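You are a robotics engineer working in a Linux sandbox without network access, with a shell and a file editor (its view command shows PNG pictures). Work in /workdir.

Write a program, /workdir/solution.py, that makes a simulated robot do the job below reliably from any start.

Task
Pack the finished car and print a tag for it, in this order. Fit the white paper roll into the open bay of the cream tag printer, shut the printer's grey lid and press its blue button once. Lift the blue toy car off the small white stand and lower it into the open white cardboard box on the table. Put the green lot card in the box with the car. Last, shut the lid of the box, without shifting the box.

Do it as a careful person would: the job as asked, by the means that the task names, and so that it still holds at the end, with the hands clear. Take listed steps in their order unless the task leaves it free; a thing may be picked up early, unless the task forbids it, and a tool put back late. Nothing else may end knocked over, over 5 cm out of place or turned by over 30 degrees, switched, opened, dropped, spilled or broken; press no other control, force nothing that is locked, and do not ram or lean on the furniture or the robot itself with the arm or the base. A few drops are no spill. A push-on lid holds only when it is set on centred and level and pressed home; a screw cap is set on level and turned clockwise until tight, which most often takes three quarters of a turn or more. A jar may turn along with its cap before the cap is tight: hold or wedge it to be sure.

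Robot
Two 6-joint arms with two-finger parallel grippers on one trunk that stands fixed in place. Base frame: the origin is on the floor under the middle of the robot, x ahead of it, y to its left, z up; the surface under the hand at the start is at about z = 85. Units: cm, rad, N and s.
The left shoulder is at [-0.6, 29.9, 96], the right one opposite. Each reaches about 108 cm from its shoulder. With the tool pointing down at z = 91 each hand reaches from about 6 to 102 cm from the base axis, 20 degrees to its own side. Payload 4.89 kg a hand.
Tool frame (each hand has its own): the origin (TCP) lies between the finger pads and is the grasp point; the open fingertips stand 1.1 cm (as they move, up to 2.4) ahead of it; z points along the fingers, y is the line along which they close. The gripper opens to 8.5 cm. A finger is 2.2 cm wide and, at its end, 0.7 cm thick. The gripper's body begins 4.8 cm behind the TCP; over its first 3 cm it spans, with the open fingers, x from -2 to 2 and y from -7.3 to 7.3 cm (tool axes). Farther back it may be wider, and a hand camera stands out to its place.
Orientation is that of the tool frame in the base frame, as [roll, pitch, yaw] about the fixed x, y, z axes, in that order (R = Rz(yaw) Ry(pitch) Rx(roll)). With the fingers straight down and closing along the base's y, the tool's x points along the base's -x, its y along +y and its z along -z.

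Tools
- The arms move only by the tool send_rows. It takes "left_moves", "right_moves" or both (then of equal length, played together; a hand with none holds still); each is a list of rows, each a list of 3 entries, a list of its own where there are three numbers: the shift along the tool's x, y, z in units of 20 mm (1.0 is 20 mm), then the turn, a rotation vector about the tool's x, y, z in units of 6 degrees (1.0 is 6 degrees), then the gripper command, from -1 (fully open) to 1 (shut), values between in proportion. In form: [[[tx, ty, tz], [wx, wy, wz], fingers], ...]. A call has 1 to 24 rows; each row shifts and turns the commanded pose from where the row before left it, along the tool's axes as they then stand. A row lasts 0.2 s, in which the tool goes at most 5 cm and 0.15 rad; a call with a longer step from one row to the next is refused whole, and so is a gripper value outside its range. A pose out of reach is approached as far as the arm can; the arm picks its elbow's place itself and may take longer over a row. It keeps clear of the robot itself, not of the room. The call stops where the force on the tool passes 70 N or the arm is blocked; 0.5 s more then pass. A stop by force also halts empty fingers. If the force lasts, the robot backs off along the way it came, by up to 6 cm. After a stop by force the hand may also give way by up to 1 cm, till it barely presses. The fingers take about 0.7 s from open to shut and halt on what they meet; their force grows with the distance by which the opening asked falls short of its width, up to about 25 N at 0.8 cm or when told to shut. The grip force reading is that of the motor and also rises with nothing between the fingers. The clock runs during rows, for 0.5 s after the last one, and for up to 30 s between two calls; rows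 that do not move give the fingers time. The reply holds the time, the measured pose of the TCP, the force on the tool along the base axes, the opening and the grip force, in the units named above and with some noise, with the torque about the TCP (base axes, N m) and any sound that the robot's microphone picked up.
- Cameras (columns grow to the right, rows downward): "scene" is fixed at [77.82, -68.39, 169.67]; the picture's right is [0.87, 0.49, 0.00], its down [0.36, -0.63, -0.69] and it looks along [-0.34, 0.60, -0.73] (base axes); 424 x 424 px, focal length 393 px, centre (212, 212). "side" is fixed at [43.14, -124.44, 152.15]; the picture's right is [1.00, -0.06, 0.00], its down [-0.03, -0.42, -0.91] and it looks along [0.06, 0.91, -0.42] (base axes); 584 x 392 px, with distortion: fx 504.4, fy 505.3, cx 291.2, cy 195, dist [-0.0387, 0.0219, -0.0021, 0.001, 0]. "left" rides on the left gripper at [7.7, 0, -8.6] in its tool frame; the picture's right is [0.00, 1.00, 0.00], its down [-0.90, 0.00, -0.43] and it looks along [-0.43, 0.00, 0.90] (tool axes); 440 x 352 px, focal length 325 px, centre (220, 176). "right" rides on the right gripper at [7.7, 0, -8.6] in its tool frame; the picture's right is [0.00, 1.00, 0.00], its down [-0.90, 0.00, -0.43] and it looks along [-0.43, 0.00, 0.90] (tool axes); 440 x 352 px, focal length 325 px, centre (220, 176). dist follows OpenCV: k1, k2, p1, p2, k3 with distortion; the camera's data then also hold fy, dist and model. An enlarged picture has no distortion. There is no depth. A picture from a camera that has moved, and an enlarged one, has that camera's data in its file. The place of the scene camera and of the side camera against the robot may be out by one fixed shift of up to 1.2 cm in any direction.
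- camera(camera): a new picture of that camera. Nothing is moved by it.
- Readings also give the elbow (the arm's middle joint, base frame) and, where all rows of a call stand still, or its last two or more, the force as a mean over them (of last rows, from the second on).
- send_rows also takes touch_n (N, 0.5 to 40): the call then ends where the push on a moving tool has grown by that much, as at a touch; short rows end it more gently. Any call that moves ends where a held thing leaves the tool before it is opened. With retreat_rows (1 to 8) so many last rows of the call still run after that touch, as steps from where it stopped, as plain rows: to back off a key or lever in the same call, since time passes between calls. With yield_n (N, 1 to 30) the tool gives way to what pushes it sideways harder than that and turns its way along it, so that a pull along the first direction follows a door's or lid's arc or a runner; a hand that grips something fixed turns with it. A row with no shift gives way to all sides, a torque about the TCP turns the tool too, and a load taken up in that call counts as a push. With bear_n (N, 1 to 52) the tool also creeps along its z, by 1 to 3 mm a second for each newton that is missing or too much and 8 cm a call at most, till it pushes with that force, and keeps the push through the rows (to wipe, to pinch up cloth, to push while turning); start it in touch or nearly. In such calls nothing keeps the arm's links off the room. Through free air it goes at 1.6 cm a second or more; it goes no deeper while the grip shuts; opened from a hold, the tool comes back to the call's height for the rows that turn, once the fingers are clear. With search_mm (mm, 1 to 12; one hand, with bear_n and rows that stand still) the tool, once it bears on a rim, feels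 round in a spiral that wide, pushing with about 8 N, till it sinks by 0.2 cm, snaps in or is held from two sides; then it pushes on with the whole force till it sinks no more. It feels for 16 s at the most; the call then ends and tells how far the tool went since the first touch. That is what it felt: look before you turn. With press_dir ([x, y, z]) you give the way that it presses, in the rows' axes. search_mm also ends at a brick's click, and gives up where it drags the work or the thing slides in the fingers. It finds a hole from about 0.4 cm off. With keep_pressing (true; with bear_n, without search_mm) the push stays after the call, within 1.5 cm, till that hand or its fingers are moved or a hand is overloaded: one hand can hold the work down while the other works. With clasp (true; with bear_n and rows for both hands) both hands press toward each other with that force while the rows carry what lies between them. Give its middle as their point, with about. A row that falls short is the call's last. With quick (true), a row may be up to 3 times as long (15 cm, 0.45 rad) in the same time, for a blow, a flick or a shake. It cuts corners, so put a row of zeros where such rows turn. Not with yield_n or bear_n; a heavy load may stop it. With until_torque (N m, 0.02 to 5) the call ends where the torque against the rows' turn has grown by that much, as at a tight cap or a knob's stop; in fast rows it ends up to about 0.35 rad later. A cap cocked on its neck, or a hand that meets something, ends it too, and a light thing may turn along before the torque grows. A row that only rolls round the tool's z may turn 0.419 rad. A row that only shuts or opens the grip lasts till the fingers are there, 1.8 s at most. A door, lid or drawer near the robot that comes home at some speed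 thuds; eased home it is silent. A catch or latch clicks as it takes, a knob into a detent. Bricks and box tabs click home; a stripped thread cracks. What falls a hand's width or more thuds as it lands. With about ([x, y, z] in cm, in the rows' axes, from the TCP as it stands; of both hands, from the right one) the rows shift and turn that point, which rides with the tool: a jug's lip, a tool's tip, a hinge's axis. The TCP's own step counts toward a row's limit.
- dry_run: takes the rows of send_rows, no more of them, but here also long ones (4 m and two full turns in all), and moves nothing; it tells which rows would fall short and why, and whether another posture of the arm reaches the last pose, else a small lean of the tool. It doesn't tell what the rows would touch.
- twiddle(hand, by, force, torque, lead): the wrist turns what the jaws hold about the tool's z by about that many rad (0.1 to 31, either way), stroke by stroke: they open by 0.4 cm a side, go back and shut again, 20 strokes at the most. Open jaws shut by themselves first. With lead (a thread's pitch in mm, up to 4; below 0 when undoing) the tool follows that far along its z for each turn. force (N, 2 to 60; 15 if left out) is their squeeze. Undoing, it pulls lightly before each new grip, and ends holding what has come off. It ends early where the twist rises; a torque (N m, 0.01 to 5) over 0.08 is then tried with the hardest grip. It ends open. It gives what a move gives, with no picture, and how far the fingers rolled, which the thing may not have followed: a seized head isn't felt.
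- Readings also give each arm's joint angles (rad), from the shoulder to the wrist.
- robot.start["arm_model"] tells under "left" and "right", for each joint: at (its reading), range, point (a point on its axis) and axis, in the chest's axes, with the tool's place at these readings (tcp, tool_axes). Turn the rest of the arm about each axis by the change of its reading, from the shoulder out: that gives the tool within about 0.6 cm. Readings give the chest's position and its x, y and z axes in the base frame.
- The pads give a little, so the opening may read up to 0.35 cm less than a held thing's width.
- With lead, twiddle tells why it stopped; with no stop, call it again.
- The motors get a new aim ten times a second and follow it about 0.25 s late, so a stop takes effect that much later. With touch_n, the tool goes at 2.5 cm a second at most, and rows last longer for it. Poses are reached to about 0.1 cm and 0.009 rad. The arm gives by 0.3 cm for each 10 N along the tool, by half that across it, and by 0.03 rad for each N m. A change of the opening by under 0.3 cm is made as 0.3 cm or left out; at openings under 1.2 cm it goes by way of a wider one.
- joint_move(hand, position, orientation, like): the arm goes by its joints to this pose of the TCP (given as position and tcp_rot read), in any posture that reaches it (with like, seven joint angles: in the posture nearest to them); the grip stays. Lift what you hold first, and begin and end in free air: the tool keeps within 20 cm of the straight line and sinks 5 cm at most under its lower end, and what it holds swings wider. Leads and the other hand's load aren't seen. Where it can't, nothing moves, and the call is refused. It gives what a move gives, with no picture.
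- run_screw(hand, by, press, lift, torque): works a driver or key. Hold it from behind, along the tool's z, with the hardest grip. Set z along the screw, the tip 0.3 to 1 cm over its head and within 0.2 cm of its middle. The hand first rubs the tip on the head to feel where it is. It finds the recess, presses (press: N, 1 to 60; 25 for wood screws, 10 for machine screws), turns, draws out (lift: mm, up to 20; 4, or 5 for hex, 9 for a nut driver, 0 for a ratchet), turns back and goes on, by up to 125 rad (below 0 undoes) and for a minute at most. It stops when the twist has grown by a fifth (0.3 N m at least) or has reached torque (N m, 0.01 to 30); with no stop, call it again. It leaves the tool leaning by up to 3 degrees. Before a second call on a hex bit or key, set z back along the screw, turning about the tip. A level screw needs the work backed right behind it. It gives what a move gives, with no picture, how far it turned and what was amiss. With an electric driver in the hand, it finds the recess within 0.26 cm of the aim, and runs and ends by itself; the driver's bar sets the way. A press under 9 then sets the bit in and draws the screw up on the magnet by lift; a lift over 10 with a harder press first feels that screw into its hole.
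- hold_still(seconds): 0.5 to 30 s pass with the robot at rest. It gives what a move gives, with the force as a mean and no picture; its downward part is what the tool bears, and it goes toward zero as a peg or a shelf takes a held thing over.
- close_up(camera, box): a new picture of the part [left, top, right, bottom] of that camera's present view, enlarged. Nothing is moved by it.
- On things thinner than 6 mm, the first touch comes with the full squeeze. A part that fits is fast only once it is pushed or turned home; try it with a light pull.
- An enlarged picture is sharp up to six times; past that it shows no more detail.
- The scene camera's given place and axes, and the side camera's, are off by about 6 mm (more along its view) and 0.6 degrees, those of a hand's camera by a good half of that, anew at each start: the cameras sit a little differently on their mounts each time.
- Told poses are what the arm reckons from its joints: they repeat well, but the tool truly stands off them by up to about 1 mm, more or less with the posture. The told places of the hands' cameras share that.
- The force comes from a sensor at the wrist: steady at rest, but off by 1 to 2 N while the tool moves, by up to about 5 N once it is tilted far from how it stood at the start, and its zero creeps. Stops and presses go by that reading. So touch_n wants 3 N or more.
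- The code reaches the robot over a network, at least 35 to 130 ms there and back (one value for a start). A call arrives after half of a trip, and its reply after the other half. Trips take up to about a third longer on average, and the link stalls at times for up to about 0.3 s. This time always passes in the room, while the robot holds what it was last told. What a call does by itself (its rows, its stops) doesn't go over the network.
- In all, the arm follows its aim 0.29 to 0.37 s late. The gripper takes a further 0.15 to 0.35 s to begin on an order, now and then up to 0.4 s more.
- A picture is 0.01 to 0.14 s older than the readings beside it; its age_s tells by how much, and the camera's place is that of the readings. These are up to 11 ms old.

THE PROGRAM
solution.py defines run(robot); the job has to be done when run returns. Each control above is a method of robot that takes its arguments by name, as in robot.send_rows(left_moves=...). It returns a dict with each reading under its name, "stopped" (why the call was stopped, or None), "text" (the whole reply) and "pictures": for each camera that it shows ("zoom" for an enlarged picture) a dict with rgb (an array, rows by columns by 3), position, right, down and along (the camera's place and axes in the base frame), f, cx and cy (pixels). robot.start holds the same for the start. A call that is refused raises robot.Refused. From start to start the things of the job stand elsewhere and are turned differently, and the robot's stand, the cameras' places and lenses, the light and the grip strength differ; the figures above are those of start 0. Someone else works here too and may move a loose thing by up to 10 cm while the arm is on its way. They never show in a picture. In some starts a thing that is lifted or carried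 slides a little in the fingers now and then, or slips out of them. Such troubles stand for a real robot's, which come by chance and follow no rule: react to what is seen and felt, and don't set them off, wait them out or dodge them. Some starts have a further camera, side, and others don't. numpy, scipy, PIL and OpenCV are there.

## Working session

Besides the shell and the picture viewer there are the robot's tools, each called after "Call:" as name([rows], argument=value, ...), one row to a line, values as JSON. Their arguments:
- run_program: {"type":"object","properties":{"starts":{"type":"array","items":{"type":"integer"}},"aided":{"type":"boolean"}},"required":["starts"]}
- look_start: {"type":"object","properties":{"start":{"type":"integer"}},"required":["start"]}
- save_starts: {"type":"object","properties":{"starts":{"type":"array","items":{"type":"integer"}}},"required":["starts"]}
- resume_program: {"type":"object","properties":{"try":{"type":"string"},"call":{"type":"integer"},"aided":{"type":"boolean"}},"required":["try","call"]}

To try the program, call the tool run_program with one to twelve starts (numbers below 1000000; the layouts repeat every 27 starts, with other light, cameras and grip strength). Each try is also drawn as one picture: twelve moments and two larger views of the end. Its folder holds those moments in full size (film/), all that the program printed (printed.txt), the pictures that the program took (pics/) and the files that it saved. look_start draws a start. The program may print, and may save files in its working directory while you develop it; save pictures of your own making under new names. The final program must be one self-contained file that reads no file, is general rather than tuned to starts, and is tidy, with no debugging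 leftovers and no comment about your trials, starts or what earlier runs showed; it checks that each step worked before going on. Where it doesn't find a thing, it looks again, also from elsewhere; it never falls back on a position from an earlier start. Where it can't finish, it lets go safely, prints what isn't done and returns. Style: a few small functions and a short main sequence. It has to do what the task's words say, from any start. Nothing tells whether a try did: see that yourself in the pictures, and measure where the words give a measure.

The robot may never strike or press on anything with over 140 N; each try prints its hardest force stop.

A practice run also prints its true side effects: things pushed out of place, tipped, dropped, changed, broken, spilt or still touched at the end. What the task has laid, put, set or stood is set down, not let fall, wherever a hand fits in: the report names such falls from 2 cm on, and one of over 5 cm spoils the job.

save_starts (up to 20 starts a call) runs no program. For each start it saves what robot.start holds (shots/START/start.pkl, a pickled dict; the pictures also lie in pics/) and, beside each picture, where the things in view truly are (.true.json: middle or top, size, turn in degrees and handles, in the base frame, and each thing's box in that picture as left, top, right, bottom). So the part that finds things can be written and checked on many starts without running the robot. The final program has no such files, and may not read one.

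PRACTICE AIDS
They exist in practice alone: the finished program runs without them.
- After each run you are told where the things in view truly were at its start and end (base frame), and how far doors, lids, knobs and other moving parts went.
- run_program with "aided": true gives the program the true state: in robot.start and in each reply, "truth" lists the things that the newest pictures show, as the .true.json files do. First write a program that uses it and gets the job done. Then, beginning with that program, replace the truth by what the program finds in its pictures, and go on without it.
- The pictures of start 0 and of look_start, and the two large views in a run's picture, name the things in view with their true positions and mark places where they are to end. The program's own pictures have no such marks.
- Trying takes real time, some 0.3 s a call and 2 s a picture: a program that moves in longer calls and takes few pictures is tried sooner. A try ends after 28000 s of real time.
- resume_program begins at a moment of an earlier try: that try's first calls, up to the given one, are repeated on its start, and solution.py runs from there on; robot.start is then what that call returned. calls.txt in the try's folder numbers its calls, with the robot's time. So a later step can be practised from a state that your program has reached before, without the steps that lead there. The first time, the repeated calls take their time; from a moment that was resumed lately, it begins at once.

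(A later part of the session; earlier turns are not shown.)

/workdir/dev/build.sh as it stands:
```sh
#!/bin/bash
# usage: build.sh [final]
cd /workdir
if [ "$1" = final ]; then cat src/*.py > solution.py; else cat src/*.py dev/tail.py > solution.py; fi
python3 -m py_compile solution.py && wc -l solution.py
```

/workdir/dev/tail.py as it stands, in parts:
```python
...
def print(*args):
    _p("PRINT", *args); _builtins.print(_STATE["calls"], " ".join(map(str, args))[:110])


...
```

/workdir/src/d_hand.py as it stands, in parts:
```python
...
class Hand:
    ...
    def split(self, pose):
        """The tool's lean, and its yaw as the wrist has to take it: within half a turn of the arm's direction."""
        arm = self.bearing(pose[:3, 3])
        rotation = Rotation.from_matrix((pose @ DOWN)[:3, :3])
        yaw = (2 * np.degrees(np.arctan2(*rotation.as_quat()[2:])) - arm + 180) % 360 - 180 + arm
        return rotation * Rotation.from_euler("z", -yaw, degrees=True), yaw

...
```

```bash
cd /workdir && awk '/INJECTED/{f=1} f' runs/045_start68/log.txt | grep -v DRY | cut -c1-200 | head -24; echo; awk '/INJECTED/{f=1} f' runs/045_start14/log.txt | cut -c1-200 | head -50
```

```text
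[150] PRINT Trouble: INJECTED drop cardR after 66 at [ 41.  10. 118.]
[151] t=323.9 TRUTH lot card [34.7, 3.6, 89.5] by 35.7 yaw 112.0 tilt 38 now None
[160] check (other 0.58) box q 0.58 at [41.68 18.16 93.7 ] -94 err [ 0.05 -0.11 -0.  ] -0.1
[160] BOXMEAN1 lid 101.0 true 101.4 box q 0.00 at [41.68 18.16 93.7 ] -94 err [ 0.05 -0.11 -0.  ] -0.1
[160] share green 0.0
[165] check (other 0.75) box q 0.75 at [41.69 18.1  93.7 ] -94 err [ 0.12 -0.08 -0.  ] -0.0
[169] check (other 0.69) box q 0.75 at [41.68 18.24 93.7 ] -94 err [-0.02 -0.1  -0.  ] -0.2
[169] BOXMEAN2 lid 101.0 true 101.4 box q 0.00 at [41.69 18.17 93.7 ] -94 err [ 0.05 -0.09 -0.  ] -0.1
[191] find card q 0.59 at [34.6   3.5  89.65] 112 err [-0.06  0.13  0.15] -0.0
[197] check (other 0.47) card q 0.47 at [33.69  4.19 85.1 ] 107 err [ 0.92  0.71 -4.4 ] -4.5
[197] room 0 of 48 None
[197] PRINT Trouble: the left hand has no way to get there
[209] check (other 0.74) box q 0.74 at [41.69 18.05 93.7 ] -94 err [ 0.16 -0.09 -0.  ] -0.0
[213] check (other 0.69) box q 0.74 at [41.68 18.26 93.7 ] -94 err [-0.04 -0.11 -0.  ] -0.1
[213] BOXMEAN2 lid 101.0 true 101.4 box q 0.00 at [41.68 18.16 93.7 ] -94 err [ 0.06 -0.1  -0.  ] -0.0
[221] check (other 0.47) card q 0.47 at [33.91  3.93 85.1 ] 107 err [ 0.6   0.61 -4.4 ] -5.1
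[221] room 0 of 48 None
[221] PRINT Trouble: the left hand has no way to get there
[233] check (other 0.73) box q 0.73 at [41.68 18.06 93.7 ] -94 err [ 0.15 -0.1  -0.  ] -0.1
[237] check (other 0.71) box q 0.73 at [41.67 18.25 93.7 ] -94 err [-0.04 -0.11 -0.  ] -0.2
[237] BOXMEAN2 lid 101.0 true 101.4 box q 0.00 at [41.68 18.16 93.7 ] -94 err [ 0.06 -0.11 -0.  ] -0.1
[245] check (other 0.47) card q 0.47 at [33.93  4.09 85.1 ] 108 err [ 0.74  0.53 -4.4 ] -3.9
[245] room 0 of 48 None
[245] PRINT Trouble: the left hand has no way to get there

[144] PRINT Trouble: INJECTED drop cardR after 59 at [ 42.   3. 118.]
[145] t=319.4 TRUTH lot card [40.2, -0.3, 85.0] by 32.4 yaw 29.0 tilt 180 now None
[154] check (other 0.69) box q 0.69 at [42.14 18.13 93.7 ] -94 err [ 0.07  0.26 -0.  ] 0.0
[154] BOXMEAN1 lid 100.0 true 100.7 box q 0.00 at [42.14 18.13 93.7 ] -94 err [ 0.07  0.26 -0.  ] 0.0
[154] share green 0.0
[159] check (other 0.68) box q 0.68 at [42.09 18.33 93.7 ] -94 err [-0.14  0.2  -0.  ] -0.1
[163] check (other 0.65) box q 0.67 at [41.96 17.97 93.7 ] -94 err [ 0.23  0.09 -0.  ] 0.1
[163] BOXMEAN2 lid 100.0 true 100.7 box q 0.00 at [42.03 18.15 93.7 ] -94 err [ 0.05  0.15 -0.  ] 0.0
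[185] find card q 0.74 at [40.38 -0.3  84.84] 29 err [ 0.16 -0.08 -0.16] -0.4
[191] check (other 0.87) card q 0.87 at [40.18 -0.26 85.1 ] 29 err [-0.    0.04  0.1 ] -0.3
[191] room 6 of 48 0.52
[195] t=412.5 send_rows stopped=stopped in row 11 (right hand): TOUCH [] w=8.53,5.47
[195] touch short 1.04
[196] t=416.5 TRUTH lot card [35.5, -9.2, 85.0] by 10.1 yaw 32.0 tilt 180 now None
[200] check (other 0.82) card q 0.82 at [35.46 -9.29 85.1 ] 32 err [ 0.05 -0.03  0.1 ] -0.2
[200] room 21 of 48 3.3
[204] t=433.7 send_rows stopped=stopped in row 10 (right hand): TOUCH [] w=8.53,5.47
[204] touch short 1.04
[205] t=437.7 TRUTH lot card [31.5, -17.0, 85.0] by 8.8 yaw 29.0 tilt 180 now None
[209] check (other 0.78) card q 0.78 at [ 31.49 -17.07  85.1 ] 29 err [0.   0.03 0.1 ] -0.5
[209] room 24 of 48 3.3
[213] t=454.3 send_rows stopped=stopped in row 11 (right hand): TOUCH [] w=8.53,5.47
[213] touch short 1.04
[214] t=456.9 TRUTH lot card [28.0, -18.6, 85.0] by 3.8 yaw 16.0 tilt 180 now None
[218] check (other 0.83) card q 0.83 at [ 27.97 -18.65  85.1 ] 16 err [0.08 0.03 0.1 ] 0.0
[218] room 36 of 48 3.3
[223] check (other 0.87) card q 0.87 at [ 27.76 -18.48  85.1 ] 16 err [-0.08  0.25  0.1 ] 0.1
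[225] t=480.9 TRUTH lot card [28.2, -19.1, 86.1] by 1.2 yaw 18.0 tilt 166 now None
[226] t=483.5 SEAT lot card right [-4.8  -0.01  4.91] z 96.1 tilt 166 w 0.05 
[237] reseat card q 0.51 by [ 0.25 -0.    0.02] pivot -1.2 middle err [ 0.12 -0.05 -0.19] tilt 70 true 110
[238] DRY right hand would fall short: row 3, 4, 5, 6, 7, 8, 9, 10, 11, 12 (row 3: the arm would meet the other arm; short by 1.7 cm and 0.0 rad; no clear posture reaches the last pose from here; it d
[239] DRY right hand would fall short: row 7, 8, 9, 10, 11, 12, 13, 14, 15, 16, 17, 18, 19, 20, 21, 22, 23 (row 7: the arm would meet the other arm; short by 0.6 cm and 0.192 rad; no clear posture rea
[239] PRINT Trouble: the right hand has no way to get there
[252] check (other 0.72) box q 0.72 at [42.09 18.34 93.7 ] -94 err [-0.14  0.19 -0.  ] -0.1
[256] check (other 0.64) box q 0.67 at [41.95 17.97 93.7 ] -94 err [ 0.24  0.08 -0.  ] 0.2
[256] BOXMEAN2 lid 100.0 true 100.7 box q 0.00 at [42.02 18.15 93.7 ] -94 err [ 0.05  0.13 -0.  ] 0.1
[263] DRY left hand would fall short: row 16, 17, 18 (row 16: the arm would meet the other arm; short by 0.7 cm and 0.07 rad; no clear posture reaches the last pose from here; it does with the tool tu
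[264] DRY left hand would fall short: row 12, 13, 14, 15 (row 12: the arm can't take that pose from this posture; short by 2.0 cm and 0.07 rad; no clear posture reaches the last pose from here; it doe
[270] reseat card q 0.57 by [ 0.01 -0.    0.06] pivot -0.3 middle err [ 0.1  -0.13 -0.17] tilt 70 true 109
[273] lower_into_box (other 0.64) box q 0.64 at [41.93 17.77 93.7 ] -94 err [ 0.44  0.07 -0.  ] 0.4
[275] lower_into_box (other 0.58) box q 0.59 at [41.9  17.75 93.7 ] -94 err [ 0.46  0.05 -0.  ] 0.5
[277] touch short 0.07
[278] t=591.1 TRUTH lot card [40.2, 18.4, 88.9] by 39.5 yaw 86.0 tilt 111 now None
[286] check (other 0.69) box q 0.71 at [42.13 18.07 93.7 ] -94 err [ 0.12  0.26 -0.  ] 0.0
[286] BOXMEAN1 lid 100.0 true 100.7 box q 0.00 at [42.13 18.07 93.7 ] -94 err [ 0.12  0.26 -0.  ] 0.0
[286] share green 0.113
[286] == shut_box t 611.6 cpu 27.9
[286] room 2 of 2 20.64
[291] t=628.0 TRUTH box lid [35.8, 18.6, 94.2] by 9.2 yaw None tilt None now 5.1
[293] t=631.3 TRUTH box lid [35.8, 18.6, 93.6] by 0.6 yaw None tilt None now -0.0
```

```bash
cd /workdir && python3 - <<'P'
import glob,re,numpy as np
for d in sorted(glob.glob('runs/0*_start*')):
    try: L=open(d+'/log.txt').read().split('\n')
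    except Exception: continue
    last={}; inj=any('INJECTED' in l for l in L)
    for l in L:
        m=re.match(r'\[(\d+)\] t=(\S+) SEAT (.*?) (left|right) \[(.*?)\] z (\S+) tilt (\S+) w (\S+) ?(SLID)?',l)
        if m:
            k=m[3],m[4]; p=np.array(m[5].split(),float)
            if m[9] and k in last:
                dd=p-last[k][0]; n=np.linalg.norm(dd)
                if n>0.28 and not (inj and n>3): print(d[5:],m[1],m[3],m[4],'d',dd.round(2),'n %.2f'%n,'z',m[6],'tilt',m[7],'dt %.0f'%(float(m[2])-last[k][1]))
            last[k]=(p,float(m[2]))
P
```

```text
016_start6 127 lot card right d [-0.62  0.04  0.18] n 0.65 z 113.4 tilt 113 dt 11
016_start7 37 tag roll right d [-0.02 -0.03  0.39] n 0.39 z 107.9 tilt 90 dt 15
017_start8 38 tag roll right d [11.02 17.47 24.08] n 31.73 z 88.2 tilt 4 dt 15
018_start15 12 tag roll left d [-0.33  0.34 10.57] n 10.58 z 88.0 tilt 0 dt 1
018_start17 69 tag roll left d [ 0.09 -0.02  0.34] n 0.35 z 114.4 tilt 1 dt 72
018_start17 70 tag roll left d [-0.06  0.05  0.56] n 0.57 z 113.9 tilt 1 dt 1
018_start17 71 tag roll left d [ 0.06 -0.04  0.37] n 0.38 z 113.5 tilt 1 dt 1
018_start8 18 tag roll left d [ 6.000e-02 -1.000e-02  1.919e+01] n 19.19 z 88.0 tilt 0 dt 3
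019_start7 67 toy car left d [ 0.58 -2.02 16.69] n 16.82 z 92.0 tilt 5 dt 2
023_start14 142 lot card left d [ 4.14 -0.03 -6.98] n 8.12 z 125.6 tilt 1 dt 18
023_start14 143 lot card left d [ 3.88  0.55 -4.59] n 6.04 z 126.5 tilt 26 dt 2
023_start14 144 lot card left d [ -0.46 -41.51  -1.08] n 41.53 z 85.0 tilt 180 dt 6
023_start14 147 lot card left d [ 0.18 23.05 48.69] n 53.87 z 85.0 tilt 180 dt 9
023_start14 148 lot card left d [-10.61 -32.17  -3.35] n 34.04 z 85.0 tilt 180 dt 5
023_start14 151 lot card left d [ 0.97 34.45 -5.35] n 34.88 z 85.0 tilt 180 dt 6
023_start14 154 lot card left d [-13.93   6.74   1.21] n 15.52 z 85.0 tilt 180 dt 6
023_start14 155 lot card left d [-2.42 24.71 -8.95] n 26.39 z 85.0 tilt 180 dt 6
023_start14 163 lot card left d [  2.05 -11.75   4.68] n 12.81 z 85.0 tilt 180 dt 14
023_start14 170 lot card left d [ 0.07 -0.07  6.01] n 6.01 z 85.0 tilt 180 dt 13
023_start14 171 lot card left d [ 13.19 -54.11   1.93] n 55.73 z 85.0 tilt 180 dt 6
023_start14 175 lot card left d [ 0.82 34.63 -4.65] n 34.95 z 85.0 tilt 180 dt 7
023_start14 178 lot card left d [-13.78   6.69   0.92] n 15.35 z 85.0 tilt 180 dt 6
023_start14 179 lot card left d [-2.44 24.53 -8.85] n 26.19 z 85.0 tilt 180 dt 6
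023_start14 187 lot card left d [  2.25 -11.5    4.7 ] n 12.63 z 85.0 tilt 180 dt 14
023_start14 194 lot card left d [0.04 0.02 6.  ] n 6.00 z 85.0 tilt 180 dt 13
023_start14 195 lot card left d [ 13.24 -54.23   2.17] n 55.87 z 85.0 tilt 180 dt 6
023_start14 199 lot card left d [ 0.87 34.45 -5.11] n 34.84 z 85.0 tilt 180 dt 7
023_start14 202 lot card left d [-13.85   6.48   1.06] n 15.33 z 85.0 tilt 180 dt 6
023_start14 203 lot card left d [-2.65 24.64 -8.85] n 26.31 z 85.0 tilt 180 dt 6
023_start14 211 lot card left d [  2.18 -11.35   4.6 ] n 12.44 z 85.0 tilt 180 dt 14
023_start14 218 lot card left d [-0.09 -0.05  5.99] n 5.99 z 85.0 tilt 180 dt 13
023_start14 219 lot card left d [ 13.4  -54.17   2.04] n 55.84 z 85.0 tilt 180 dt 6
023_start14 223 lot card left d [ 0.72 34.46 -4.71] n 34.79 z 85.0 tilt 180 dt 7
023_start14 226 lot card left d [-13.38   6.61   1.06] n 14.96 z 85.0 tilt 180 dt 6
023_start14 227 lot card left d [-2.7  24.62 -8.99] n 26.35 z 85.0 tilt 180 dt 6
023_start14 235 lot card left d [  2.13 -11.78   4.68] n 12.85 z 85.0 tilt 180 dt 14
023_start14 239 lot card left d [-9.67  0.12 -5.96] n 11.36 z 85.0 tilt 180 dt 2
023_start14 241 lot card left d [ 2.4  -2.16 -7.52] n 8.18 z 85.0 tilt 180 dt 3
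023_start14 243 lot card left d [ 2.3   0.45 -6.38] n 6.80 z 85.0 tilt 180 dt 6
023_start14 244 lot card left d [ 1.03  1.17 -2.68] n 3.10 z 85.0 tilt 180 dt 2
025_start22 258 lot card left d [ 1.57  0.97 32.3 ] n 32.35 z 85.0 tilt 180 dt 21
025_start31 207 lot card left d [0.45 0.03 0.46] n 0.64 z 116.8 tilt 90 dt 23
025_start32 43 tag roll right d [0.09 0.06 0.63] n 0.64 z 99.4 tilt 90 dt 15
025_start37 144 lot card left d [ 0.58 -0.1   0.27] n 0.65 z 119.6 tilt 80 dt 18
025_start37 158 lot card left d [ 0.1  -0.02  0.53] n 0.54 z 98.7 tilt 67 dt 25
025_start39 143 lot card left d [ 0.26 -0.01  0.12] n 0.29 z 119.9 tilt 80 dt 18
033_start19 43 tag roll right d [0.06 0.03 0.39] n 0.40 z 100.0 tilt 90 dt 14
033_start20 43 tag roll right d [-0.02 -0.04  0.61] n 0.61 z 113.0 tilt 90 dt 16
033_start23 44 tag roll right d [ 0.09 -0.07  0.54] n 0.55 z 96.7 tilt 90 dt 16
033_start23 202 lot card right d [ 0.11 -0.08  0.32] n 0.35 z 113.1 tilt 56 dt 6
033_start23 216 lot card right d [0.2  0.08 0.18] n 0.28 z 89.8 tilt 72 dt 24
034_start23 50 tag roll right d [0.1  0.01 0.38] n 0.39 z 99.9 tilt 90 dt 14
034_start23 281 lot card right d [ 0.35 -0.07  0.39] n 0.53 z 105.7 tilt 70 dt 10
034_start6 50 tag roll right d [0.06 0.01 0.38] n 0.38 z 100.0 tilt 90 dt 14
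035_start11 92 toy car left d [-0.07 -0.21  9.04] n 9.04 z 91.5 tilt 0 dt 2
035_start11 195 lot card right d [-0.28 -0.    0.19] n 0.34 z 113.3 tilt 114 dt 11
035_start23 37 tag roll left d [-0.05 -0.03 11.73] n 11.73 z 88.0 tilt 0 dt 3
036_start17 41 tag roll left d [-0.01  0.    0.6 ] n 0.60 z 98.2 tilt 0 dt 3
036_start17 100 tag roll right d [ 0.01 -0.07  0.56] n 0.56 z 99.8 tilt 90 dt 14
036_start22 82 tag roll left d [0.01 0.03 0.29] n 0.29 z 88.0 tilt 0 dt 2
040_start19 134 tag roll left d [-0.14 -0.01  0.42] n 0.44 z 112.8 tilt 35 dt 7
040_start19 207 tag roll right d [-0.23 -0.07  0.3 ] n 0.38 z 101.5 tilt 90 dt 38
040_start19 291 tag roll right d [0.12 0.16 0.46] n 0.50 z 99.7 tilt 90 dt 11
040_start20 91 tag roll right d [ 0.05 -0.01  0.57] n 0.57 z 98.5 tilt 68 dt 12
043_start49 37 tag roll left d [-0.07 -0.24 18.83] n 18.83 z 88.0 tilt 0 dt 4
044_start60 37 tag roll left d [ 0.02 -0.03  0.45] n 0.45 z 112.6 tilt 38 dt 7
044_start60 49 tag roll right d [0.01 0.05 0.47] n 0.47 z 97.6 tilt 44 dt 10
044_start60 50 tag roll right d [ 0.16 -0.03  0.42] n 0.45 z 99.4 tilt 90 dt 4
044_start65 38 tag roll left d [-0.23 -0.08  0.2 ] n 0.32 z 97.7 tilt 40 dt 10
044_start65 50 tag roll right d [0.16 0.03 0.4 ] n 0.43 z 100.1 tilt 90 dt 15
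044_start66 50 tag roll right d [ 0.1  -0.01  0.61] n 0.62 z 99.9 tilt 91 dt 15
044_start68 142 lot card right d [-13.36   3.84  56.45] n 58.14 z 57.5 tilt 65 dt 8
045_start16 50 tag roll right d [0.04 0.02 0.58] n 0.58 z 99.7 tilt 90 dt 14
```

```bash
cd /workdir && dev/build.sh && grep -n "inside" src/d_hand.py
```

```text
1163 solution.py
104:        """Up till all on the table is cleared, across, and down to the goal; a load keeps well inside the table's edge."""
106:        inside = [shift(max(0, 42 - (pose @ self.load.seat)[0, 3])) @ pose for pose in (start, end) if self.load and apart(start, end) > 20]
107:        return [start, *inside, end, goal]
```

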